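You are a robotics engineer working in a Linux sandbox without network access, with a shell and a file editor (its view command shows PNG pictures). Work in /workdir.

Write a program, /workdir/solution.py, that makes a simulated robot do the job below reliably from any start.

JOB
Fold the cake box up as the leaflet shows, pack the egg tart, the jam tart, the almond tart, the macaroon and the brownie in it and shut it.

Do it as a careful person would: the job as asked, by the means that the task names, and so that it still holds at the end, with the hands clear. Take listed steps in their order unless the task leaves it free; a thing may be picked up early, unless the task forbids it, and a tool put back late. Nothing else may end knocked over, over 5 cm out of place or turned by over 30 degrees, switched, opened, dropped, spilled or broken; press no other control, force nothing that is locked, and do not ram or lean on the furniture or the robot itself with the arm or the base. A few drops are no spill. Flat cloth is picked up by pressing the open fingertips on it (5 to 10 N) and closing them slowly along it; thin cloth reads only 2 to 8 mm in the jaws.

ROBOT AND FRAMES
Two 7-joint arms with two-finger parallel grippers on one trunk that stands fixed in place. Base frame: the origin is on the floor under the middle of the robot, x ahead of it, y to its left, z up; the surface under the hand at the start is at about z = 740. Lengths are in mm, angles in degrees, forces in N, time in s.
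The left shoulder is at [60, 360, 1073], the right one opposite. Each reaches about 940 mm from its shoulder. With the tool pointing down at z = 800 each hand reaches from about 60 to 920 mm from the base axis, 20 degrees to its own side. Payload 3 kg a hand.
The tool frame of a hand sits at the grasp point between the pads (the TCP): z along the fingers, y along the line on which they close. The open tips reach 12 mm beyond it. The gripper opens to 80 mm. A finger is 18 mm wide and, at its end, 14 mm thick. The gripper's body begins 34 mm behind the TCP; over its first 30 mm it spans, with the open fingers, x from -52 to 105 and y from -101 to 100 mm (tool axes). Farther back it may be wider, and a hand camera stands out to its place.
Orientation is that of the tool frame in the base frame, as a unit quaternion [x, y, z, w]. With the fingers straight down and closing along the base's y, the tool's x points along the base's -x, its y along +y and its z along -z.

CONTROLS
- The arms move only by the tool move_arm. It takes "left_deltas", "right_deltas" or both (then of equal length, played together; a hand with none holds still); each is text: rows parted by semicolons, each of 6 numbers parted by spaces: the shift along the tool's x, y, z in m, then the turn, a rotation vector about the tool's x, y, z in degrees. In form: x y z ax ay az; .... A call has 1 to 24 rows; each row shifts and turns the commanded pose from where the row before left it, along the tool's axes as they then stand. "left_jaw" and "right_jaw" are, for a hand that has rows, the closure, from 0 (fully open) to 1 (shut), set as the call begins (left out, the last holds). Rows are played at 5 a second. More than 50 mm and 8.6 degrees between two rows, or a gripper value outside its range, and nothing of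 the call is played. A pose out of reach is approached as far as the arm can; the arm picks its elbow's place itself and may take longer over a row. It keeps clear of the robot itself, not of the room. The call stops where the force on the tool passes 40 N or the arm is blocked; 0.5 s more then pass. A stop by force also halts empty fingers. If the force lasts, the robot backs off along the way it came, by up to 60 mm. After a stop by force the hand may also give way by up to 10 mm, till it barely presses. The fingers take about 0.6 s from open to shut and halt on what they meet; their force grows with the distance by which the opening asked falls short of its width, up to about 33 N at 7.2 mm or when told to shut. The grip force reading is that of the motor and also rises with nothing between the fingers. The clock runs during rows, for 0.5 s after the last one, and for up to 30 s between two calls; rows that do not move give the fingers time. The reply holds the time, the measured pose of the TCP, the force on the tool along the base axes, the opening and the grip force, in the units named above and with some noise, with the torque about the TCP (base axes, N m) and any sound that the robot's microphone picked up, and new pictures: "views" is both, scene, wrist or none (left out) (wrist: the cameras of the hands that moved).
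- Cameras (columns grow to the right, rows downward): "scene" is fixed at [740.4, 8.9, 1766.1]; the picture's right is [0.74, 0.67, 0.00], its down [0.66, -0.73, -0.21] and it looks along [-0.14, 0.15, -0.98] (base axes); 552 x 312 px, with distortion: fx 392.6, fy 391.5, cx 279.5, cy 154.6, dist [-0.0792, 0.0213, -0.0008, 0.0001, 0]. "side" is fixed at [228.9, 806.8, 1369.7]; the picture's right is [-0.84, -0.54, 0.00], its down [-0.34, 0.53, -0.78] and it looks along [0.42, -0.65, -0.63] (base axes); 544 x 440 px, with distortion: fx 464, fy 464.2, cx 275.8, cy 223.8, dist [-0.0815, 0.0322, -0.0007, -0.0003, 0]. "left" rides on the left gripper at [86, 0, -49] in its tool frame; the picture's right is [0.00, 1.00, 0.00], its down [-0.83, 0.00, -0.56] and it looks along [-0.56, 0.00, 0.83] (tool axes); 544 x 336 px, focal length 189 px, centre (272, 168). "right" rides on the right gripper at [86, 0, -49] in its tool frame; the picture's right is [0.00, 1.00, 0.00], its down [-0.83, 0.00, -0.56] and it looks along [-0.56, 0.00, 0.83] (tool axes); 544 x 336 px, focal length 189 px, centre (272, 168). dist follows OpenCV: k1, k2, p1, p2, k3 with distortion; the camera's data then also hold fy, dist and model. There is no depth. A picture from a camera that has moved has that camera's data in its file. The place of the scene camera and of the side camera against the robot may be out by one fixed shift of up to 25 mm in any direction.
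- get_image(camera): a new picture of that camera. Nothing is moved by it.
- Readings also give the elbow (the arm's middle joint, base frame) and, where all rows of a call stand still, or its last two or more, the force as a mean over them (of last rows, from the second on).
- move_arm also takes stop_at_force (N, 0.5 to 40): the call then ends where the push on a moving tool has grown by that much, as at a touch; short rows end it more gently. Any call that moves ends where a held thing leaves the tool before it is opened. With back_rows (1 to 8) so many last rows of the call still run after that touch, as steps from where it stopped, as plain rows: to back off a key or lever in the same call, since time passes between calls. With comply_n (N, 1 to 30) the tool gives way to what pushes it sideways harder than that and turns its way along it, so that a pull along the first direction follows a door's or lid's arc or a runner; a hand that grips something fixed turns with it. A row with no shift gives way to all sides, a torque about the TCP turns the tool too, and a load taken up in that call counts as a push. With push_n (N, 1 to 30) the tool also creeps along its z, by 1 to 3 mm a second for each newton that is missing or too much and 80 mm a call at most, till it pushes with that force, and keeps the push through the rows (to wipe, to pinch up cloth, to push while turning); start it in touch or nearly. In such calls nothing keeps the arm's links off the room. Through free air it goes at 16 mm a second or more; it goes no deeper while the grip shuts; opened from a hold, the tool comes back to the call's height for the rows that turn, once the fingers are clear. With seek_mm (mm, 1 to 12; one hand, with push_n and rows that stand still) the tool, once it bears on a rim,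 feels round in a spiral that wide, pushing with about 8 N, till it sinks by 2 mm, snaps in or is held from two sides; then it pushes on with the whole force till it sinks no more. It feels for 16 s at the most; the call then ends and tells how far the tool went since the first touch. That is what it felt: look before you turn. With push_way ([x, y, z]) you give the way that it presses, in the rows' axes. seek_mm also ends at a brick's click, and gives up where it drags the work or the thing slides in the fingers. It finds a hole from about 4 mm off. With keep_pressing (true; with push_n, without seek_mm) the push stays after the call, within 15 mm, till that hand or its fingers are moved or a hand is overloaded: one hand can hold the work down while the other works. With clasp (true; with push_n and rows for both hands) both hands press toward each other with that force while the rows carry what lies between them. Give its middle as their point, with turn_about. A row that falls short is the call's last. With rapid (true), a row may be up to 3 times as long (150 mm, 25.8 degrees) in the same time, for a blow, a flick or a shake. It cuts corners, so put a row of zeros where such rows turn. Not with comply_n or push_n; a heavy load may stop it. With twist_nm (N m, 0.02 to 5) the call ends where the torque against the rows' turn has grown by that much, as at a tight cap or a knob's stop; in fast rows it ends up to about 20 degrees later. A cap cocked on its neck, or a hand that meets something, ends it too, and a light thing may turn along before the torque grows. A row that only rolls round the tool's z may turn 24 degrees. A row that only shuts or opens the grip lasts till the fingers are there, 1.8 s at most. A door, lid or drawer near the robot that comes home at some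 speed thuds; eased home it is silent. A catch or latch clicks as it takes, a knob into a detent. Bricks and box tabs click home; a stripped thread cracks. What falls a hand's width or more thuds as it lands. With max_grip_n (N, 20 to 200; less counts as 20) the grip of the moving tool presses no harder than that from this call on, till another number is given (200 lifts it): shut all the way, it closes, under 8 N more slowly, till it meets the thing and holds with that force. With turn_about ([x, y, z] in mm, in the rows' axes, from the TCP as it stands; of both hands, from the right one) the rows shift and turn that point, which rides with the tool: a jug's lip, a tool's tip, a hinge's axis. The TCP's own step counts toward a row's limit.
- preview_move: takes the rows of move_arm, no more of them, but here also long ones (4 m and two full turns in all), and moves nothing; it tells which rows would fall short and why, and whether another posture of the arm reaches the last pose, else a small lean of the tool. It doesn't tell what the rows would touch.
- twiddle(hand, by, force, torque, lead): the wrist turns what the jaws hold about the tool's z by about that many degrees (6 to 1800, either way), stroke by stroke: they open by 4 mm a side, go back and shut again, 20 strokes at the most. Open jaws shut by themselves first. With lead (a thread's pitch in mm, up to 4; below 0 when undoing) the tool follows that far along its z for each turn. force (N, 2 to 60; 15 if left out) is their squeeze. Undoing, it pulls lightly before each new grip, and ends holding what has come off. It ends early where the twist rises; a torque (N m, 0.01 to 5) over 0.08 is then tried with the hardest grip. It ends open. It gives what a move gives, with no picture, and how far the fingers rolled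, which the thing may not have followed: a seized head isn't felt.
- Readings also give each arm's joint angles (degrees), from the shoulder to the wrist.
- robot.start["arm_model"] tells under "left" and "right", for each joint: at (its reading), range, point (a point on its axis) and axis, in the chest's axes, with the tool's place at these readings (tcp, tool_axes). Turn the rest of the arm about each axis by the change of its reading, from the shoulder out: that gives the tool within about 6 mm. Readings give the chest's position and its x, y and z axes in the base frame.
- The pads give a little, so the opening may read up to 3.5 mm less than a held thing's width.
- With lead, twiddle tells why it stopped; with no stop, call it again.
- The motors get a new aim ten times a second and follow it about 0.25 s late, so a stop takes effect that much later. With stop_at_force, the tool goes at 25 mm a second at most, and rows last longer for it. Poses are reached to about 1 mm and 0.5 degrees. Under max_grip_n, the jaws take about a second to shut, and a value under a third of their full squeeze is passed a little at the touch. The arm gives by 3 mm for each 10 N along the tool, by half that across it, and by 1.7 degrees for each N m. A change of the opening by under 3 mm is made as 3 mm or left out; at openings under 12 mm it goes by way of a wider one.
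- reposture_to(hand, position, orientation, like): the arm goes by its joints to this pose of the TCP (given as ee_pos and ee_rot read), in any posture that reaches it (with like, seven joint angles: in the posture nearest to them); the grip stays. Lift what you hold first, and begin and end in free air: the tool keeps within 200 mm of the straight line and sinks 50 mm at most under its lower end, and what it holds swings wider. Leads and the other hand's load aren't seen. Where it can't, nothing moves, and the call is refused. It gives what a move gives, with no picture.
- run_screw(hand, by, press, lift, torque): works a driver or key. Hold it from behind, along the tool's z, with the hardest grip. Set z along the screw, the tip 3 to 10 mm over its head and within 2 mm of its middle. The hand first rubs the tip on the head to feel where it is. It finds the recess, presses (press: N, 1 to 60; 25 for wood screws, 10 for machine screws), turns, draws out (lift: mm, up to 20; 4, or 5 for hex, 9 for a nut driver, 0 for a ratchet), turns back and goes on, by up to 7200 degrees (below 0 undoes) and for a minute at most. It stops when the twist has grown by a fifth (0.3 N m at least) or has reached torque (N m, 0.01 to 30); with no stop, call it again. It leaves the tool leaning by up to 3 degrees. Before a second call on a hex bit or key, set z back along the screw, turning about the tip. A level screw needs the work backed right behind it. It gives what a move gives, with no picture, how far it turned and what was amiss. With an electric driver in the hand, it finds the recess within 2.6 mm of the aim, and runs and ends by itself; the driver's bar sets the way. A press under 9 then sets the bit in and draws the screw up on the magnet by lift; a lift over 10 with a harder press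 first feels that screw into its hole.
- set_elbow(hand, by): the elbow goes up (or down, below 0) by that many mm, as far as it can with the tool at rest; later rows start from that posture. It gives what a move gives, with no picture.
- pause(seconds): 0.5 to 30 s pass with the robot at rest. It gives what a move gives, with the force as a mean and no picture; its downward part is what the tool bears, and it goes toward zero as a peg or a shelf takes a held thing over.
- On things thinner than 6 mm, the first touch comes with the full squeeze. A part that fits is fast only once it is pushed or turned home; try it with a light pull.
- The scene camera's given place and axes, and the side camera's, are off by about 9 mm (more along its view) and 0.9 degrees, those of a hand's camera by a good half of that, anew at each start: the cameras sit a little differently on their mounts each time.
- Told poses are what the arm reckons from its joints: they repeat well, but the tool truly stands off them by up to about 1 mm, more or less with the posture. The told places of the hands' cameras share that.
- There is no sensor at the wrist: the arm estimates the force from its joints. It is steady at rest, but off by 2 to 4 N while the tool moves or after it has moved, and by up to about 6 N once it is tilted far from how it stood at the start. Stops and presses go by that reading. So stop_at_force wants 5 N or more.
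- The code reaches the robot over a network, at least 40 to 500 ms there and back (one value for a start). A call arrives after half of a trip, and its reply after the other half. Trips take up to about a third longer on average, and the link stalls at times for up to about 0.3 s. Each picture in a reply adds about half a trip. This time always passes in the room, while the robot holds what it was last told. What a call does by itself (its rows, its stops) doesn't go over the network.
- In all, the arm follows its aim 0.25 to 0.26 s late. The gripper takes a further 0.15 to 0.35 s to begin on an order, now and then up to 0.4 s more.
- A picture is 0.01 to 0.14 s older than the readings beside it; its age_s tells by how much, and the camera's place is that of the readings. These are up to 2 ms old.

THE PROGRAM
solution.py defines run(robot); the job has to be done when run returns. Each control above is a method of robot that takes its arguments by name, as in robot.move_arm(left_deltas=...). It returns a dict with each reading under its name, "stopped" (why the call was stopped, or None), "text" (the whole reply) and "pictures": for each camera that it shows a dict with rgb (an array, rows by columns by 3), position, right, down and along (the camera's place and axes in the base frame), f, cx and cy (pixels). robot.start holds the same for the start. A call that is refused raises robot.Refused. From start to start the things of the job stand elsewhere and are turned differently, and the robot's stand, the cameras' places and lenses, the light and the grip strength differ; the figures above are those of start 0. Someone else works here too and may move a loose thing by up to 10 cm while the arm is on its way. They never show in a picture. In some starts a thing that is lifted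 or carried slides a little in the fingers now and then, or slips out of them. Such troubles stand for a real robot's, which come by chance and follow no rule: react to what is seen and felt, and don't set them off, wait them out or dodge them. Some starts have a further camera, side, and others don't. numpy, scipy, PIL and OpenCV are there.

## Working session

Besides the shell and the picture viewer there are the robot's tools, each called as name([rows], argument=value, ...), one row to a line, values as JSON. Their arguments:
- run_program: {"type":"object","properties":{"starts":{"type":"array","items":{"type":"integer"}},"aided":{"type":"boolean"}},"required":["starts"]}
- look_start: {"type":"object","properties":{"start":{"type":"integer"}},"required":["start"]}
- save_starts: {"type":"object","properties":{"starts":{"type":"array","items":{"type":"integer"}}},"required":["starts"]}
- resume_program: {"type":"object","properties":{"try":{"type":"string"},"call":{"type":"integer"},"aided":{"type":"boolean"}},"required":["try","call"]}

Start 0 reads:
clock: 0.0
left_ee_pos: [618.5, 304.1, 981.3]
left_ee_rot: [0.0, 1.0, 0.0, 0.0]
left_contact_force: [0.0, 0.0, 0.0]
left_torque: [0.0, 0.0, 0.0]
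left_opening: 79.9
left_grasp_force: 0.0
left_joint angles: [5.5, 8.3, 0.2, 122.0, 0.0, 49.7, 5.7]
left_elbow: [187.0, 347.1, 1373.9]
right_ee_pos: [585.6, -270.4, 979.4]
right_ee_rot: [0.0, 1.0, 0.0, -0.001]
right_contact_force: [0.0, 0.0, 0.0]
right_torque: [0.0, 0.0, 0.0]
right_opening: 79.9
right_grasp_force: 0.2
right_joint angles: [4.9, 4.1, 4.8, 127.9, -0.5, 48.0, 10.0]
right_elbow: [164.0, -344.0, 1381.8]
chest position: [0.0, 0.2, 1073.1]
chest axes: [[1.0, 0.0, 0.0], [0.0, 1.0, 0.0], [0.0, 0.0, 1.0]]
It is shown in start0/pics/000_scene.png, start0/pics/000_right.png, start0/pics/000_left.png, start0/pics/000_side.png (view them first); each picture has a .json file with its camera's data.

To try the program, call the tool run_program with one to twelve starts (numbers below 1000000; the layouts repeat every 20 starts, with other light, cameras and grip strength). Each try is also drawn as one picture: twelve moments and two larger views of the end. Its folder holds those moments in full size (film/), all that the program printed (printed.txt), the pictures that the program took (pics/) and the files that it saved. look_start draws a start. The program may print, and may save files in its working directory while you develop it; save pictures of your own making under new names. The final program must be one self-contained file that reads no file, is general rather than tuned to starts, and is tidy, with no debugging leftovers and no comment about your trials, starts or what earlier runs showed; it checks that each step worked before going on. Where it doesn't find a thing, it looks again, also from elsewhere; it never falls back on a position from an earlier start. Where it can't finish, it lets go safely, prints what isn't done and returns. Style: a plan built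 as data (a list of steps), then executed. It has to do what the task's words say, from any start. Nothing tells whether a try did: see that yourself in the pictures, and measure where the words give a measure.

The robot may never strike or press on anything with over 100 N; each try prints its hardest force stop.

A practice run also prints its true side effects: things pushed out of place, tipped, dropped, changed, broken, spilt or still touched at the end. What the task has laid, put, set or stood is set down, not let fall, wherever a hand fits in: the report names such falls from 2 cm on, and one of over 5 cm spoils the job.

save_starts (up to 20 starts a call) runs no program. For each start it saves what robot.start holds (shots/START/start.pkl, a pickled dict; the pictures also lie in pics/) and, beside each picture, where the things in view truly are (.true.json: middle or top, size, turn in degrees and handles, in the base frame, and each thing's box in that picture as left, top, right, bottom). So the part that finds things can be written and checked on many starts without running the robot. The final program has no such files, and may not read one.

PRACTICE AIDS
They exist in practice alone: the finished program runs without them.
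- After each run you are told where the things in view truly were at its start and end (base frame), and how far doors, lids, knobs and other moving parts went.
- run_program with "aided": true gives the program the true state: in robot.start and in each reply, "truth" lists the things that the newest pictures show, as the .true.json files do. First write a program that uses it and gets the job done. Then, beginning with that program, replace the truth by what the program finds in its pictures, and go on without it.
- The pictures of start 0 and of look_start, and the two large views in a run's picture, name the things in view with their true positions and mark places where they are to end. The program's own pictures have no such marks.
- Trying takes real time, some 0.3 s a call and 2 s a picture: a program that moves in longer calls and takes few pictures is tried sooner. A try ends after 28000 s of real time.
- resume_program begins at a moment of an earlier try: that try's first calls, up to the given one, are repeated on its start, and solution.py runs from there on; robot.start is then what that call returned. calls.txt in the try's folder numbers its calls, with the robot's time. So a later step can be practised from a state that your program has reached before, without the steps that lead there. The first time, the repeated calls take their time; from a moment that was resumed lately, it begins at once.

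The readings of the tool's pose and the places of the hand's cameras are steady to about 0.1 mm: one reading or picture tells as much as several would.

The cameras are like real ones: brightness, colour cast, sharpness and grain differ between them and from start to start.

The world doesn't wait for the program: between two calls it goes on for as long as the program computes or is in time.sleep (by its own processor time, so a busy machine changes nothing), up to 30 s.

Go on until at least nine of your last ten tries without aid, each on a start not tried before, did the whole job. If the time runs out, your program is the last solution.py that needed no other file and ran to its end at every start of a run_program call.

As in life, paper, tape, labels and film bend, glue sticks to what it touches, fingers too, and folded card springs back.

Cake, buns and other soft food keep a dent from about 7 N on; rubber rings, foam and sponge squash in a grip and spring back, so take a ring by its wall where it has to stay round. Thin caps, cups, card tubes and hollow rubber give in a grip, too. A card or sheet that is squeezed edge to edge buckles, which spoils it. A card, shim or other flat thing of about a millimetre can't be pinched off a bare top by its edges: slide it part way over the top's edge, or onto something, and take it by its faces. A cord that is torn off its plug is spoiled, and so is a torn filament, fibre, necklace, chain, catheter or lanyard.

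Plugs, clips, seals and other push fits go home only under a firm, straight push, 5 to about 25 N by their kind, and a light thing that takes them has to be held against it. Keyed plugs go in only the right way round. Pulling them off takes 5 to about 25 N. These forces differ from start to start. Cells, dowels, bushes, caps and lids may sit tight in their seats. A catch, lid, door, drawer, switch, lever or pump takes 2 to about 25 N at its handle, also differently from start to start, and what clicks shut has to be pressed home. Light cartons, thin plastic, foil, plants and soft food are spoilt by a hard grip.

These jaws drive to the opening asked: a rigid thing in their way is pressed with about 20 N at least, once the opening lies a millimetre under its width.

```bash
cd /workdir; ls -laR . | head -50; for f in start0/pics/*.json; do echo $f; cat $f; echo; done; nproc; free -g; python3 -V; pip list 2>/dev/null
```

```text
.:
total 16
drwxr-xr-x  4 agent agent 4096 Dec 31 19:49 .
drwxr-xr-x 22 root  root  4096 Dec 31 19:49 ..
drwxr-xr-x  2 agent agent 4096 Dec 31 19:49 pics
drwxr-xr-x  3 agent agent 4096 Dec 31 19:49 start0

./pics:
total 8
drwxr-xr-x 2 agent agent 4096 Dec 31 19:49 .
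drwxr-xr-x 4 agent agent 4096 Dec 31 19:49 ..

./start0:
total 12
drwxr-xr-x 3 agent agent 4096 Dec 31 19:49 .
drwxr-xr-x 4 agent agent 4096 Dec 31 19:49 ..
drwxr-xr-x 2 agent agent 4096 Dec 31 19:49 pics

./start0/pics:
total 1296
drwxr-xr-x 2 agent agent   4096 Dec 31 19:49 .
drwxr-xr-x 3 agent agent   4096 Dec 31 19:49 ..
-rw-r--r-- 1 agent agent    193 Jan  1  1970 000_left.json
-rw-r--r-- 1 agent agent 288966 Jan  1  1970 000_left.png
-rw-r--r-- 1 agent agent    194 Jan  1  1970 000_right.json
-rw-r--r-- 1 agent agent 301413 Jan  1  1970 000_right.png
-rw-r--r-- 1 agent agent    271 Jan  1  1970 000_scene.json
-rw-r--r-- 1 agent agent 299815 Jan  1  1970 000_scene.png
-rw-r--r-- 1 agent agent    273 Jan  1  1970 000_side.json
-rw-r--r-- 1 agent agent 402658 Jan  1  1970 000_side.png
start0/pics/000_left.json
{"position": [533.1, 304.3, 1029.5], "right": [0.001, 1.0, -0.0019], "down": [0.8266, 0.0002, 0.5629], "along": [0.5629, -0.0022, -0.8266], "f": 189.4, "cx": 272.0, "cy": 168.0, "age_s": 0.104}
start0/pics/000_right.json
{"position": [499.2, -269.2, 1028.3], "right": [0.001, 1.0, -0.0023], "down": [0.8271, 0.0004, 0.5621], "along": [0.5621, -0.0024, -0.8271], "f": 189.4, "cx": 272.0, "cy": 168.0, "age_s": 0.108}
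start0/pics/000_scene.json
{"position": [740.4, 8.9, 1766.1], "right": [0.7417, 0.6707, 0.0], "down": [0.6559, -0.7254, -0.2086], "along": [-0.1399, 0.1547, -0.978], "f": 392.6, "cx": 279.5, "cy": 154.6, "fy": 391.5, "dist": [-0.0792, 0.0213, -0.0008, 0.0001, 0], "model": "radial", "age_s": 0.116}
start0/pics/000_side.json
{"position": [228.9, 806.8, 1369.7], "right": [-0.8417, -0.54, 0.0], "down": [-0.3402, 0.5302, -0.7766], "along": [0.4194, -0.6537, -0.63], "f": 464.0, "cx": 275.8, "cy": 223.8, "fy": 464.2, "dist": [-0.0815, 0.0322, -0.0007, -0.0003, 0], "model": "radial", "age_s": 0.091}
2
               total        used        free      shared  buff/cache   available
Mem:               3           0           3           0           0           3
Swap:              0           0           0
Python 3.13.15
```

View /workdir/start0/pics/000_scene.png

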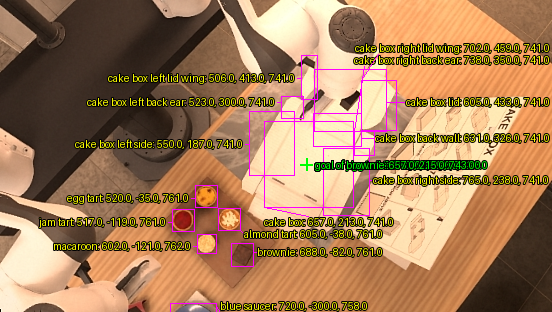

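View /workdir/start0/pics/000_side.png

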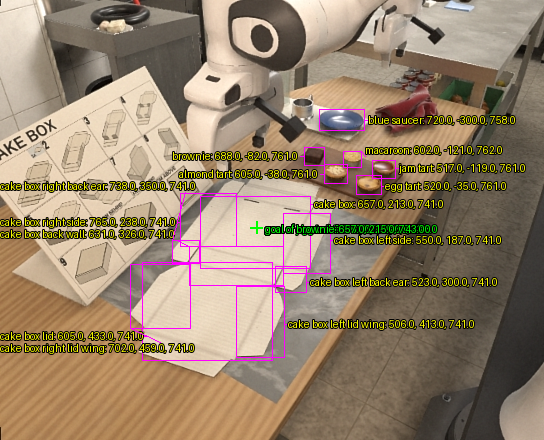

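View /workdir/start0/pics/000_left.png

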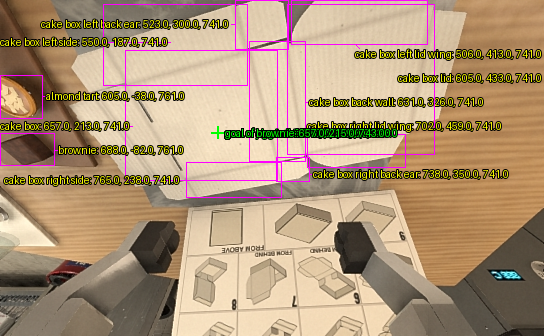

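View /workdir/start0/pics/000_right.png

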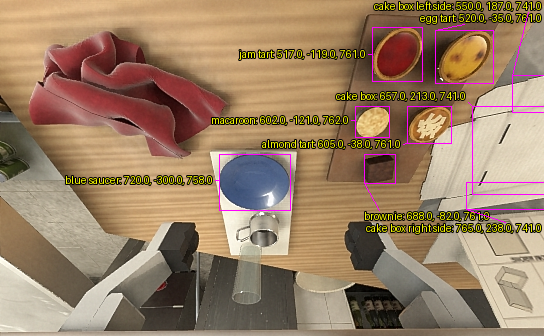

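save_starts(starts=[0,1,2,3,4,5,6,7,8,9,10,11,12,13,14,15,16,17,18,19])

```text
shots/0: start.pkl, pics/000_scene.true.json, pics/000_right.true.json, pics/000_left.true.json, pics/000_side.true.json
shots/1: start.pkl, pics/000_scene.true.json, pics/000_right.true.json, pics/000_left.true.json, pics/000_side.true.json
shots/2: start.pkl, pics/000_scene.true.json, pics/000_right.true.json, pics/000_left.true.json, pics/000_side.true.json
shots/3: start.pkl, pics/000_scene.true.json, pics/000_right.true.json, pics/000_left.true.json, pics/000_side.true.json
shots/4: start.pkl, pics/000_scene.true.json, pics/000_right.true.json, pics/000_left.true.json, pics/000_side.true.json
shots/5: start.pkl, pics/000_scene.true.json, pics/000_right.true.json, pics/000_left.true.json, pics/000_side.true.json
shots/6: start.pkl, pics/000_scene.true.json, pics/000_right.true.json, pics/000_left.true.json, pics/000_side.true.json
shots/7: start.pkl, pics/000_scene.true.json, pics/000_right.true.json, pics/000_left.true.json, pics/000_side.true.json
shots/8: start.pkl, pics/000_scene.true.json, pics/000_right.true.json, pics/000_left.true.json, pics/000_side.true.json
shots/9: start.pkl, pics/000_scene.true.json, pics/000_right.true.json, pics/000_left.true.json, pics/000_side.true.json
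shots/10: start.pkl, pics/000_scene.true.json, pics/000_right.true.json, pics/000_left.true.json, pics/000_side.true.json
shots/11: start.pkl, pics/000_scene.true.json, pics/000_right.true.json, pics/000_left.true.json, pics/000_side.true.json
shots/12: start.pkl, pics/000_scene.true.json, pics/000_right.true.json, pics/000_left.true.json, pics/000_side.true.json
shots/13: start.pkl, pics/000_scene.true.json, pics/000_right.true.json, pics/000_left.true.json, pics/000_side.true.json
shots/14: start.pkl, pics/000_scene.true.json, pics/000_right.true.json, pics/000_left.true.json, pics/000_side.true.json
shots/15: start.pkl, pics/000_scene.true.json, pics/000_right.true.json, pics/000_left.true.json, pics/000_side.true.json
shots/16: start.pkl, pics/000_scene.true.json, pics/000_right.true.json, pics/000_left.true.json, pics/000_side.true.json
shots/17: start.pkl, pics/000_scene.true.json, pics/000_right.true.json, pics/000_left.true.json, pics/000_side.true.json
shots/18: start.pkl, pics/000_scene.true.json, pics/000_right.true.json, pics/000_left.true.json, pics/000_side.true.json
shots/19: start.pkl, pics/000_scene.true.json, pics/000_right.true.json, pics/000_left.true.json, pics/000_side.true.json
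```

```bash
cd /workdir; ls -R shots/0 shots/1; cat shots/0/pics/000_scene.true.json; echo; python3 -c "
import pickle
d=pickle.load(open('shots/0/start.pkl','rb'))
for k,v in d.items():
    if k=='pictures':
        for c,p in v.items():
            print(c,{a:(b if a!='rgb' else b.shape) for a,b in p.items()})
    else: print(k,v)
"; python3 -c "import cv2,scipy,numpy,PIL;print(cv2.__version__,scipy.__version__,numpy.__version__,PIL.__version__)"; python3 -c "import matplotlib"; python3 -c "import mujoco"; python3 -c "import sklearn"; python3 -c "import torch"; which gcc g++ cc
```

```text
shots/0:
pics
start.pkl

shots/0/pics:
000_left.json
000_left.png
000_left.true.json
000_right.json
000_right.png
000_right.true.json
000_scene.json
000_scene.png
000_scene.true.json
000_side.json
000_side.png
000_side.true.json

shots/1:
pics
start.pkl

shots/1/pics:
000_left.json
000_left.png
000_left.true.json
000_right.json
000_right.png
000_right.true.json
000_scene.json
000_scene.png
000_scene.true.json
000_side.json
000_side.png
000_side.true.json
{"time_s": 0.0, "things": [{"name": "cake box", "centre": [657.0, 213.0, 741.0], "size": [173.0, 183.0, 3.0], "yaw": 13.0, "tilt": 0, "foot_top_z": [740.0, 743.0], "box": [264, 121, 353, 207]}, {"name": "egg tart", "centre": [520.0, -35.0, 761.0], "size": [55.0, 55.0, 22.0], "yaw": -92.0, "tilt": 0, "foot_top_z": [750.0, 771.0], "box": [195, 185, 217, 207]}, {"name": "cake box inside", "top": [657.0, 215.0, 743.0], "size": [146.0, 146.0], "yaw": 13.0}, {"name": "jam tart", "centre": [517.0, -119.0, 761.0], "size": [55.0, 55.0, 22.0], "yaw": -88.0, "tilt": 0, "foot_top_z": [750.0, 771.0], "box": [172, 209, 194, 231]}, {"name": "almond tart", "centre": [605.0, -38.0, 761.0], "size": [55.0, 55.0, 22.0], "yaw": -84.0, "tilt": 0, "foot_top_z":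 [750.0, 771.0], "box": [218, 208, 240, 230]}, {"name": "macaroon", "centre": [602.0, -121.0, 762.0], "size": [46.0, 45.0, 24.0], "yaw": -80.0, "tilt": 0, "foot_top_z": [750.0, 774.0], "box": [197, 234, 216, 253]}, {"name": "brownie", "centre": [688.0, -82.0, 761.0], "size": [42.0, 42.0, 22.0], "yaw": -76.0, "tilt": 0, "foot_top_z": [750.0, 772.0], "box": [231, 243, 253, 266]}, {"name": "cake box back wall", "centre": [631.0, 326.0, 741.0], "moves": "turns", "axis": [0.97, 0.23, 0.0], "pivot": [636.0, 302.0, 741.0], "now": -0.0, "shut_open": [90.0, 0.0], "box": [313, 113, 361, 146]}, {"name": "cake box left back ear", "centre": [523.0, 300.0, 741.0], "handles": [[528.0, 322.0, 741.0]], "moves": "turns", "axis": [0.97, 0.23, 0.0], "pivot": [529.0, 273.0, 741.0], "now": 0.0, "shut_open": [90.0, 0.0], "box": [281, 96, 303, 118]}, {"name": "blue saucer", "centre": [720.0, -300.0, 758.0], "size": [130.0, 130.0, 16.0], "yaw": -90.0, "tilt": 0, "foot_top_z": [750.0, 766.0], "box": [170, 303, 216, 319]}, {"name": "cake box right back ear", "centre": [738.0, 350.0, 741.0], "handles": [[729.0, 369.0, 741.0]], "moves": "turns", "axis": [0.97, 0.23, 0.0], "pivot": [745.0, 324.0, 741.0], "now": 0.0, "shut_open": [90.0, 0.0], "box": [354, 131, 374, 155]}, {"name": "cake box lid", "centre": [605.0, 433.0, 741.0], "moves": "turns", "axis": [0.97, 0.23, 0.0], "pivot": [625.0, 349.0, 741.0], "now": 0.0, "shut_open": [90.0, 0.0], "box": [314, 69, 386, 131]}, {"name": "cake box left side", "centre": [550.0, 187.0, 741.0], "moves": "turns", "axis": [-0.23, 0.97, 0.0], "pivot": [573.0, 193.0, 741.0], "now": 0.0, "shut_open": [90.0, 0.0], "box": [249, 111, 294, 175]}, {"name": "cake box left lid wing", "centre": [506.0, 413.0, 741.0], "handles": [[491.0, 421.0, 741.0]], "moves": "turns", "axis":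 [-0.23, 0.97, 0.0], "pivot": [525.0, 414.0, 741.0], "now": 0.0, "shut_open": [90.0, 0.0], "box": [301, 55, 317, 99]}, {"name": "cake box right side", "centre": [765.0, 238.0, 741.0], "moves": "turns", "axis": [0.23, -0.97, 0.0], "pivot": [741.0, 233.0, 741.0], "now": 0.0, "shut_open": [90.0, 0.0], "box": [323, 148, 369, 215]}, {"name": "cake box right lid wing", "centre": [702.0, 459.0, 741.0], "handles": [[713.0, 473.0, 741.0]], "moves": "turns", "axis": [0.23, -0.97, 0.0], "pivot": [685.0, 452.0, 741.0], "now": 0.0, "shut_open": [90.0, 0.0], "box": [361, 80, 396, 130]}]}
stopped None
text clock: 0.0
left_ee_pos: [618.5, 304.1, 981.3]
left_ee_rot: [0.0, 1.0, 0.0, 0.0]
left_contact_force: [0.0, 0.0, 0.0]
left_torque: [0.0, 0.0, 0.0]
left_opening: 79.9
left_grasp_force: 0.0
left_joint angles: [5.5, 8.3, 0.2, 122.0, 0.0, 49.7, 5.7]
left_elbow: [187.0, 347.1, 1373.9]
right_ee_pos: [585.6, -270.4, 979.4]
right_ee_rot: [0.0, 1.0, 0.0, -0.001]
right_contact_force: [0.0, 0.0, 0.0]
right_torque: [0.0, 0.0, 0.0]
right_opening: 79.9
right_grasp_force: 0.2
right_joint angles: [4.9, 4.1, 4.8, 127.9, -0.5, 48.0, 10.0]
right_elbow: [164.0, -344.0, 1381.8]
chest position: [0.0, 0.2, 1073.1]
chest axes: [[1.0, 0.0, 0.0], [0.0, 1.0, 0.0], [0.0, 0.0, 1.0]]
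clock 0.0
left_ee_pos [618.5, 304.1, 981.3]
left_ee_rot [0.0, 1.0, 0.0, 0.0]
left_contact_force [0.0, 0.0, 0.0]
left_torque [0.0, 0.0, 0.0]
left_opening 79.9
left_grasp_force 0.0
left_joint angles [5.5, 8.3, 0.2, 122.0, 0.0, 49.7, 5.7]
left_elbow [187.0, 347.1, 1373.9]
right_ee_pos [585.6, -270.4, 979.4]
right_ee_rot [0.0, 1.0, 0.0, -0.001]
right_contact_force [0.0, 0.0, 0.0]
right_torque [0.0, 0.0, 0.0]
right_opening 79.9
right_grasp_force 0.2
right_joint angles [4.9, 4.1, 4.8, 127.9, -0.5, 48.0, 10.0]
right_elbow [164.0, -344.0, 1381.8]
chest position [0.0, 0.2, 1073.1]
chest axes [[1.0, 0.0, 0.0], [0.0, 1.0, 0.0], [0.0, 0.0, 1.0]]
scene {'position': array([ 740.4,    8.9, 1766.1]), 'right': array([0.7417, 0.6707, 0.    ]), 'down': array([ 0.6559, -0.7254, -0.2086]), 'along': array([-0.1399,  0.1547, -0.978 ]), 'f': 392.6, 'cx': 279.5, 'cy': 154.6, 'fy': 391.5, 'dist': array([-0.0792,  0.0213, -0.0008,  0.0001,  0.    ]), 'model': 'radial', 'age_s': 0.116, 'rgb': (312, 552, 3)}
right {'position': array([ 499.2, -269.2, 1028.3]), 'right': array([ 0.001 ,  1.    , -0.0023]), 'down': array([8.271e-01, 4.000e-04, 5.621e-01]), 'along': array([ 0.5621, -0.0024, -0.8271]), 'f': 189.4, 'cx': 272.0, 'cy': 168.0, 'age_s': 0.108, 'rgb': (336, 544, 3)}
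left {'position': array([ 533.1,  304.3, 1029.5]), 'right': array([ 0.001 ,  1.    , -0.0019]), 'down': array([8.266e-01, 2.000e-04, 5.629e-01]), 'along': array([ 0.5629, -0.0022, -0.8266]), 'f': 189.4, 'cx': 272.0, 'cy': 168.0, 'age_s': 0.104, 'rgb': (336, 544, 3)}
side {'position': array([ 228.9,  806.8, 1369.7]), 'right': array([-0.8417, -0.54  ,  0.    ]), 'down': array([-0.3402,  0.5302, -0.7766]), 'along': array([ 0.4194, -0.6537, -0.63  ]), 'f': 464.0, 'cx': 275.8, 'cy': 223.8, 'fy': 464.2, 'dist': array([-0.0815,  0.0322, -0.0007, -0.0003,  0.    ]), 'model': 'radial', 'age_s': 0.091, 'rgb': (440, 544, 3)}
arm_model {'left': {'at': [5.51, 8.3, 0.2, 122.04, -0.04, 49.66, 5.7], 'range': [[-164.0, 164.0], [-99.0, 99.0], [-164.0, 164.0], [6.0, 174.0], [-164.0, 164.0], [-33.0, 179.0], [-209.0, 119.0]], 'point': [[60.0, 360.0, 0.0], [60.0, 360.0, 0.0], [105.4, 355.6, 312.7], [186.6, 347.5, 300.8], [531.0, 313.0, 115.1], [531.0, 313.0, 115.1], [618.6, 304.2, 8.2]], 'axis': [[0.0, 0.0, -1.0], [0.0961, 0.9954, 0.0], [-0.1436, 0.0139, -0.9895], [0.0995, 0.995, -0.0005], [-0.7585, 0.0761, 0.6472], [0.0999, 0.995, 0.0], [-0.0001, 0.0, 1.0]], 'slides': [False, False, False, False, False, False, False], 'tcp': [618.6, 304.2, -91.8], 'tool_axes': [[-1.0, 0.0005, -0.0001], [0.0005, 1.0, 0.0], [0.0001, 0.0, -1.0]]}, 'right': {'at': [4.91, 4.14, 4.79, 127.9, -0.46, 48.03, 10.02], 'range': [[-164.0, 164.0], [-99.0, 99.0], [-164.0, 164.0], [6.0, 174.0], [-164.0, 164.0], [-33.0, 179.0], [-209.0, 119.0]], 'point': [[60.0, -360.0, 0.0], [60.0, -360.0, 0.0], [82.7, -358.0, 315.2], [163.8, -344.2, 309.2], [499.3, -285.8, 113.5], [499.3, -285.8, 113.5], [585.8, -270.5, 6.4]], 'axis': [[0.0, 0.0, 1.0], [-0.0855, 0.9963, 0.0], [0.072, 0.0062, 0.9974], [-0.1682, 0.9857, 0.006], [0.7316, 0.1289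, -0.6694], [-0.1735, 0.9848, 0.0], [-0.001, -0.0002, -1.0]], 'slides': [False, False, False, False, False, False, False], 'tcp': [585.7, -270.5, -93.6], 'tool_axes': [[-1.0, 0.0005, 0.001], [0.0005, 1.0, -0.0002], [-0.001, -0.0002, -1.0]]}}
4.12.0 1.16.1 2.3.5 12.3.0Traceback (most recent call last):
  File "<string>", line 1, in <module>
    import matplotlib
ModuleNotFoundError: No module named 'matplotlib'
Traceback (most recent call last):
  File "<string>", line 1, in <module>
    import sklearn
ModuleNotFoundError: No module named 'sklearn'
Traceback (most recent call last):
  File "<string>", line 1, in <module>
    import torch
ModuleNotFoundError: No module named 'torch'
which: no gcc in (/usr/local/sbin:/usr/local/bin:/usr/sbin:/usr/bin:/sbin:/bin)
which: no g++ in (/usr/local/sbin:/usr/local/bin:/usr/sbin:/usr/bin:/sbin:/bin)
which: no cc in (/usr/local/sbin:/usr/local/bin:/usr/sbin:/usr/bin:/sbin:/bin)
```

```bash
cd /workdir; mkdir -p tmp; cat > tools.py <<'E'
import numpy as np, cv2, pickle, json, glob, sys
def mosaic(ims, cols, out, scale=1.0, labels=None):
    ims=[cv2.resize(i,None,fx=scale,fy=scale,interpolation=cv2.INTER_CUBIC if scale>1 else cv2.INTER_AREA) for i in ims]
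    h=max(i.shape[0] for i in ims); w=max(i.shape[1] for i in ims)
    rows=(len(ims)+cols-1)//cols
    M=np.zeros((rows*h,cols*w,3),np.uint8)
    for k,i in enumerate(ims):
        r,c=divmod(k,cols); M[r*h:r*h+i.shape[0],c*w:c*w+i.shape[1]]=i
        if labels: cv2.putText(M,str(labels[k]),(c*w+4,r*h+16),0,0.55,(0,255,0),2)
    cv2.imwrite(out,M)
def load(s): return pickle.load(open(f'/workdir/shots/{s}/start.pkl','rb'))
def truth(s):
    T={}
    for f in glob.glob(f'/workdir/shots/{s}/pics/*.true.json'):
        for t in json.load(open(f))['things']: T[t['name']]=t
    return T
E
python3 -c "
from tools import *
for s in range(20):
    d=load(s);T=truth(s)
    b=T['cake box']
    print(s,list(d['pictures']),b['centre'],b['size'],b['yaw'],T['cake box inside']['size'],d['left_ee_pos'],d['right_ee_pos'],d['chest position'])
    print('    ',[(n[:6],t['centre'],t['size'],t['yaw']) for n,t in T.items() if not n.startswith('cake')])
mosaic([load(s)['pictures']['scene']['rgb'][:,:,::-1] for s in range(12)],3,'tmp/a.png',labels=list(range(12)))
mosaic([load(s)['pictures']['scene']['rgb'][:,:,::-1] for s in range(12,20)],3,'tmp/b.png',labels=list(range(12,20)))
mosaic([load(0)['pictures']['side']['rgb'][:,:,::-1]],1,'tmp/c.png',scale=3)
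"
```

```text
0 ['scene', 'right', 'left', 'side'] [657.0, 213.0, 741.0] [173.0, 183.0, 3.0] 13.0 [146.0, 146.0] [618.5, 304.1, 981.3] [585.6, -270.4, 979.4] [0.0, 0.2, 1073.1]
     [('egg ta', [520.0, -35.0, 761.0], [55.0, 55.0, 22.0], -92.0), ('jam ta', [517.0, -119.0, 761.0], [55.0, 55.0, 22.0], -88.0), ('almond', [605.0, -38.0, 761.0], [55.0, 55.0, 22.0], -84.0), ('macaro', [602.0, -121.0, 762.0], [46.0, 45.0, 24.0], -80.0), ('browni', [688.0, -82.0, 761.0], [42.0, 42.0, 22.0], -76.0), ('blue s', [720.0, -300.0, 758.0], [130.0, 130.0, 16.0], -90.0)]
1 ['scene', 'right', 'left', 'side'] [657.0, 222.0, 741.0] [173.0, 183.0, 3.0] -12.0 [146.0, 146.0] [560.6, 279.6, 973.7] [656.2, -197.4, 1005.5] [-0.1, 0.0, 1073.1]
     [('egg ta', [571.0, -26.0, 761.0], [55.0, 55.0, 22.0], -96.0), ('jam ta', [562.0, -109.0, 761.0], [55.0, 55.0, 22.0], -92.0), ('almond', [655.0, -35.0, 761.0], [55.0, 55.0, 22.0], -88.0), ('macaro', [647.0, -118.0, 762.0], [46.0, 45.0, 24.0], -84.0), ('browni', [736.0, -85.0, 761.0], [42.0, 42.0, 22.0], -80.0), ('brown ', [651.0, -76.0, 745.0], [160.0, 250.0, 10.0], -96.0), ('blue s', [770.0, -300.0, 758.0], [130.0, 130.0, 16.0], -90.0)]
2 ['scene', 'right', 'left', 'side'] [520.0, 210.0, 741.0] [173.0, 183.0, 3.0] -7.0 [146.0, 146.0] [568.7, 240.2, 1011.5] [541.9, -256.0, 1029.1] [0.1, 0.1, 1072.9]
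     [('egg ta', [499.0, -38.0, 761.0], [55.0, 55.0, 22.0], -91.0), ('jam ta', [497.0, -122.0, 761.0], [55.0, 55.0, 22.0], -87.0), ('almond', [584.0, -39.0, 761.0], [55.0, 55.0, 22.0], -83.0), ('macaro', [582.0, -123.0, 762.0], [46.0, 45.0, 24.0], -79.0), ('browni', [668.0, -82.0, 761.0], [42.0, 42.0, 22.0], -75.0), ('blue s', [670.0, -300.0, 758.0], [130.0, 130.0, 16.0], -90.0)]
3 ['scene', 'right', 'left', 'side'] [626.0, 154.0, 741.0] [173.0, 183.0, 3.0] 6.0 [146.0, 146.0] [623.5, 214.4, 1023.1] [617.3, -319.3, 1009.4] [0.3, -0.3, 1073.1]Traceback (most recent call last):
  File "<string>", line 7, in <module>
    print('    ',[(n[:6],t['centre'],t['size'],t['yaw']) for n,t in T.items() if not n.startswith('cake')])
                                     ~^^^^^^^^
KeyError: 'size'
```

View /workdir/tmp/a.png

```text
The path /workdir/tmp/a.png does not exist. Please provide a valid path.
```

View /workdir/tmp/c.png

```text
The path /workdir/tmp/c.png does not exist. Please provide a valid path.
```

```bash
cd /workdir; python3 -c "
from tools import *
for s in range(20):
    d=load(s);T=truth(s)
    b=T['cake box']
    print(s,len(d['pictures']),b['centre'],b['size'],b['yaw'],T['cake box inside']['size'],d['left_ee_pos'],d['right_ee_pos'])
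    print('    ',[(n[:12],[int(x) for x in t.get('centre',[])],t.get('yaw')) for n,t in T.items() if not n.startswith('cake')], set(tuple(t.get('size',[])) for n,t in T.items() if 'tart' in n or n in('macaroon','brownie')))
mosaic([load(s)['pictures']['scene']['rgb'][:,:,::-1] for s in range(12)],3,'tmp/a.png',labels=list(range(12)))
mosaic([load(s)['pictures']['scene']['rgb'][:,:,::-1] for s in range(12,20)],3,'tmp/b.png',labels=list(range(12,20)))
mosaic([load(0)['pictures']['side']['rgb'][:,:,::-1]],1,'tmp/c.png',scale=3)
"
```

```text
0 4 [657.0, 213.0, 741.0] [173.0, 183.0, 3.0] 13.0 [146.0, 146.0] [618.5, 304.1, 981.3] [585.6, -270.4, 979.4]
     [('egg tart', [520, -35, 761], -92.0), ('jam tart', [517, -119, 761], -88.0), ('almond tart', [605, -38, 761], -84.0), ('macaroon', [602, -121, 762], -80.0), ('brownie', [688, -82, 761], -76.0), ('blue saucer', [720, -300, 758], -90.0)] {(46.0, 45.0, 24.0), (55.0, 55.0, 22.0), (42.0, 42.0, 22.0)}
1 4 [657.0, 222.0, 741.0] [173.0, 183.0, 3.0] -12.0 [146.0, 146.0] [560.6, 279.6, 973.7] [656.2, -197.4, 1005.5]
     [('egg tart', [571, -26, 761], -96.0), ('jam tart', [562, -109, 761], -92.0), ('almond tart', [655, -35, 761], -88.0), ('macaroon', [647, -118, 762], -84.0), ('brownie', [736, -85, 761], -80.0), ('brown pastry', [651, -76, 745], -96.0), ('blue saucer', [770, -300, 758], -90.0)] {(46.0, 45.0, 24.0), (55.0, 55.0, 22.0), (42.0, 42.0, 22.0)}
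2 4 [520.0, 210.0, 741.0] [173.0, 183.0, 3.0] -7.0 [146.0, 146.0] [568.7, 240.2, 1011.5] [541.9, -256.0, 1029.1]
     [('egg tart', [499, -38, 761], -91.0), ('jam tart', [497, -122, 761], -87.0), ('almond tart', [584, -39, 761], -83.0), ('macaroon', [582, -123, 762], -79.0), ('brownie', [668, -82, 761], -75.0), ('blue saucer', [670, -300, 758], -90.0)] {(46.0, 45.0, 24.0), (55.0, 55.0, 22.0), (42.0, 42.0, 22.0)}
3 4 [626.0, 154.0, 741.0] [173.0, 183.0, 3.0] 6.0 [146.0, 146.0] [623.5, 214.4, 1023.1] [617.3, -319.3, 1009.4]
     [('egg tart', [515, -88, 761], -90.0), ('jam tart', [515, -172, 761], -86.0), ('almond tart', [600, -88, 761], -82.0), ('macaroon', [600, -172, 762], -78.0), ('brownie', [685, -130, 761], -74.0), ('blue saucer', [720, -350, 758], -90.0), ('red napkin', [568, -527, 768], None), ('brown pastry', [600, -130, 745], -90.0)] {(46.0, 45.0, 24.0), (55.0, 55.0, 22.0), (42.0, 42.0, 22.0)}
4 4 [695.0, 115.0, 741.0] [173.0, 183.0, 3.0] 24.0 [146.0, 146.0] [554.3, 137.2, 1059.1] [514.2, -316.8, 1073.4]
     [('egg tart', [579, -125, 761], -97.0), ('jam tart', [569, -209, 761], -93.0), ('almond tart', [663, -135, 761], -89.0), ('macaroon', [653, -219, 762], -85.0), ('brownie', [743, -187, 761], -81.0), ('brown pastry', [658, -177, 745], -97.0)] {(46.0, 45.0, 24.0), (55.0, 55.0, 22.0), (42.0, 42.0, 22.0)}
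5 4 [649.0, 260.0, 741.0] [173.0, 183.0, 3.0] -9.0 [146.0, 146.0] [514.7, 254.9, 1035.0] [591.5, -199.3, 992.6]
     [('egg tart', [565, 12, 761], -90.0), ('jam tart', [565, -72, 761], -86.0), ('almond tart', [650, 12, 761], -82.0), ('macaroon', [650, -72, 762], -78.0), ('brownie', [735, -30, 761], -74.0), ('blue saucer', [770, -250, 758], -90.0), ('brown pastry', [650, -30, 745], -90.0), ('red napkin', [618, -427, 768], None)] {(46.0, 45.0, 24.0), (55.0, 55.0, 22.0), (42.0, 42.0, 22.0)}
6 4 [656.0, 215.0, 741.0] [173.0, 183.0, 3.0] 21.0 [146.0, 146.0] [648.6, 223.3, 1004.5] [541.6, -189.9, 983.7]
     [('egg tart', [488, -44, 761], -98.0), ('jam tart', [477, -127, 761], -94.0), ('almond tart', [572, -55, 761], -90.0), ('macaroon', [561, -139, 762], -86.0), ('brownie', [651, -109, 761], -82.0), ('brown pastry', [567, -97, 745], -98.0), ('blue saucer', [720, -300, 758], -90.0)] {(46.0, 45.0, 24.0), (55.0, 55.0, 22.0), (42.0, 42.0, 22.0)}
7 4 [730.0, 172.0, 741.0] [173.0, 183.0, 3.0] -18.0 [146.0, 146.0] [489.7, 175.9, 987.6] [493.9, -204.2, 1017.8]
     [('egg tart', [613, -78, 761], -94.0), ('jam tart', [607, -161, 761], -90.0), ('almond tart', [698, -84, 761], -86.0), ('macaroon', [692, -167, 762], -82.0), ('brownie', [780, -132, 761], -78.0), ('brown pastry', [695, -125, 745], -94.0)] {(46.0, 45.0, 24.0), (55.0, 55.0, 22.0), (42.0, 42.0, 22.0)}
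8 4 [580.0, 60.0, 741.0] [173.0, 183.0, 3.0] -18.0 [146.0, 146.0] [479.4, 74.8, 1014.7] [504.1, -279.7, 1076.1]
     [('egg tart', [500, -185, 761], -91.0), ('jam tart', [499, -269, 761], -87.0), ('almond tart', [585, -187, 761], -83.0), ('macaroon', [584, -271, 762], -79.0), ('brownie', [669, -230, 761], -75.0), ('brown pastry', [584, -229, 745], -91.0)] {(46.0, 45.0, 24.0), (55.0, 55.0, 22.0), (42.0, 42.0, 22.0)}
9 4 [663.0, 216.0, 741.0] [173.0, 183.0, 3.0] -3.0 [146.0, 146.0] [617.4, 250.9, 1028.2] [566.2, -172.8, 1002.7]
     [('egg tart', [609, -39, 761], -86.0), ('jam tart', [615, -122, 761], -82.0), ('almond tart', [694, -33, 761], -78.0), ('macaroon', [700, -116, 762], -74.0), ('brownie', [782, -68, 761], -70.0), ('brown pastry', [697, -74, 745], -86.0)] {(46.0, 45.0, 24.0), (55.0, 55.0, 22.0), (42.0, 42.0, 22.0)}
10 4 [660.0, 58.0, 741.0] [173.0, 183.0, 3.0] 0.0 [146.0, 146.0] [645.9, 181.7, 1080.9] [512.3, -375.6, 985.8]
     [('egg tart', [615, -188, 761], -90.0), ('jam tart', [615, -272, 761], -86.0), ('almond tart', [700, -188, 761], -82.0), ('macaroon', [700, -272, 762], -78.0), ('brownie', [785, -230, 761], -74.0), ('brown pastry', [700, -230, 745], -90.0), ('red napkin', [668, -627, 768], None)] {(46.0, 45.0, 24.0), (55.0, 55.0, 22.0), (42.0, 42.0, 22.0)}
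11 4 [726.0, 272.0, 741.0] [173.0, 183.0, 3.0] -3.0 [146.0, 146.0] [572.4, 282.2, 1078.5] [549.9, -201.6, 1070.0]
     [('egg tart', [615, 12, 761], -90.0), ('jam tart', [615, -72, 761], -86.0), ('almond tart', [700, 12, 761], -82.0), ('macaroon', [700, -72, 762], -78.0), ('brownie', [785, -30, 761], -74.0), ('brown pastry', [700, -30, 745], -90.0), ('red napkin', [668, -427, 768], None)] {(46.0, 45.0, 24.0), (55.0, 55.0, 22.0), (42.0, 42.0, 22.0)}
12 4 [612.0, 265.0, 741.0] [173.0, 183.0, 3.0] 15.0 [146.0, 146.0] [472.7, 244.5, 1081.6] [645.7, -135.5, 1033.9]
     [('egg tart', [584, -98, 761], 92.0), ('jam tart', [581, -14, 761], 96.0), ('almond tart', [500, -102, 761], 100.0), ('macaroon', [496, -18, 762], 104.0), ('brownie', [413, -63, 761], 108.0), ('blue saucer', [670, -250, 758], -90.0), ('glass holder', [790, -247, 775], -90.0), ('brown pastry', [498, -60, 745], 92.0), ('white servin', [765, -250, 745], -90.0), ('tall coffee ', [885, -270, 806], -90.0)] {(46.0, 45.0, 24.0), (55.0, 55.0, 22.0), (42.0, 42.0, 22.0)}
13 4 [622.0, 159.0, 741.0] [173.0, 183.0, 3.0] 3.0 [146.0, 146.0] [502.9, 132.2, 1013.3] [561.3, -338.8, 1018.5]
     [('egg tart', [467, -76, 761], -93.0), ('jam tart', [463, -160, 761], -89.0), ('almond tart', [552, -81, 761], -85.0), ('macaroon', [548, -165, 762], -81.0), ('brownie', [635, -128, 761], -77.0), ('blue saucer', [670, -350, 758], -90.0), ('red napkin', [518, -527, 768], None)] {(46.0, 45.0, 24.0), (55.0, 55.0, 22.0), (42.0, 42.0, 22.0)}
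14 4 [598.0, 71.0, 741.0] [173.0, 183.0, 3.0] 8.0 [146.0, 146.0] [572.1, 191.7, 1024.7] [515.1, -278.9, 1020.8]
     [('egg tart', [775, -253, 761], 97.0), ('jam tart', [765, -170, 761], 101.0), ('almond tart', [690, -263, 761], 105.0), ('macaroon', [680, -180, 762], 109.0), ('brownie', [601, -231, 761], 113.0), ('brown pastry', [685, -221, 745], 97.0)] {(46.0, 45.0, 24.0), (55.0, 55.0, 22.0), (42.0, 42.0, 22.0)}
15 4 [637.0, 223.0, 741.0] [173.0, 183.0, 3.0] -2.0 [146.0, 146.0] [589.2, 272.2, 975.4] [575.5, -267.5, 1017.6]
     [('egg tart', [548, -30, 761], -91.0), ('jam tart', [547, -114, 761], -87.0), ('almond tart', [633, -32, 761], -83.0), ('macaroon', [632, -116, 762], -79.0), ('brownie', [718, -75, 761], -75.0)] {(46.0, 45.0, 24.0), (55.0, 55.0, 22.0), (42.0, 42.0, 22.0)}
16 4 [696.0, 121.0, 741.0] [173.0, 183.0, 3.0] -14.0 [146.0, 146.0] [562.9, 161.4, 1074.7] [532.7, -297.6, 1043.6]
     [('egg tart', [565, -138, 761], -90.0), ('jam tart', [565, -222, 761], -86.0), ('almond tart', [650, -138, 761], -82.0), ('macaroon', [650, -222, 762], -78.0), ('brownie', [735, -180, 761], -74.0), ('brown pastry', [650, -180, 745], -90.0), ('blue saucer', [770, -400, 758], -90.0)] {(46.0, 45.0, 24.0), (55.0, 55.0, 22.0), (42.0, 42.0, 22.0)}
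17 4 [558.0, 112.0, 741.0] [173.0, 183.0, 3.0] -12.0 [146.0, 146.0] [556.3, 139.1, 983.8] [522.8, -245.4, 1033.5]
     [('egg tart', [507, -133, 761], -93.0), ('jam tart', [503, -217, 761], -89.0), ('almond tart', [592, -137, 761], -85.0), ('macaroon', [588, -221, 762], -81.0), ('brownie', [675, -183, 761], -77.0), ('brown pastry', [590, -179, 745], -93.0)] {(46.0, 45.0, 24.0), (55.0, 55.0, 22.0), (42.0, 42.0, 22.0)}
18 4 [716.0, 162.0, 741.0] [173.0, 183.0, 3.0] 7.0 [146.0, 146.0] [568.0, 150.3, 992.4] [587.8, -371.1, 1000.6]
     [('egg tart', [751, -206, 761], 94.0), ('jam tart', [745, -123, 761], 98.0), ('almond tart', [666, -213, 761], 102.0), ('macaroon', [660, -129, 762], 106.0), ('brownie', [578, -178, 761], 110.0), ('red napkin', [668, -527, 768], None), ('brown pastry', [663, -171, 745], 94.0), ('blue saucer', [820, -350, 758], -90.0)] {(46.0, 45.0, 24.0), (55.0, 55.0, 22.0), (42.0, 42.0, 22.0)}
19 4 [644.0, 59.0, 741.0] [173.0, 183.0, 3.0] 0.0 [146.0, 146.0] [601.5, 125.9, 1035.2] [501.5, -444.8, 1044.8]
     [('egg tart', [523, -188, 761], -89.0), ('jam tart', [525, -272, 761], -85.0), ('almond tart', [608, -186, 761], -81.0), ('macaroon', [610, -270, 762], -77.0), ('brownie', [694, -227, 761], -73.0), ('red napkin', [568, -627, 768], None)] {(46.0, 45.0, 24.0), (55.0, 55.0, 22.0), (42.0, 42.0, 22.0)}
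```

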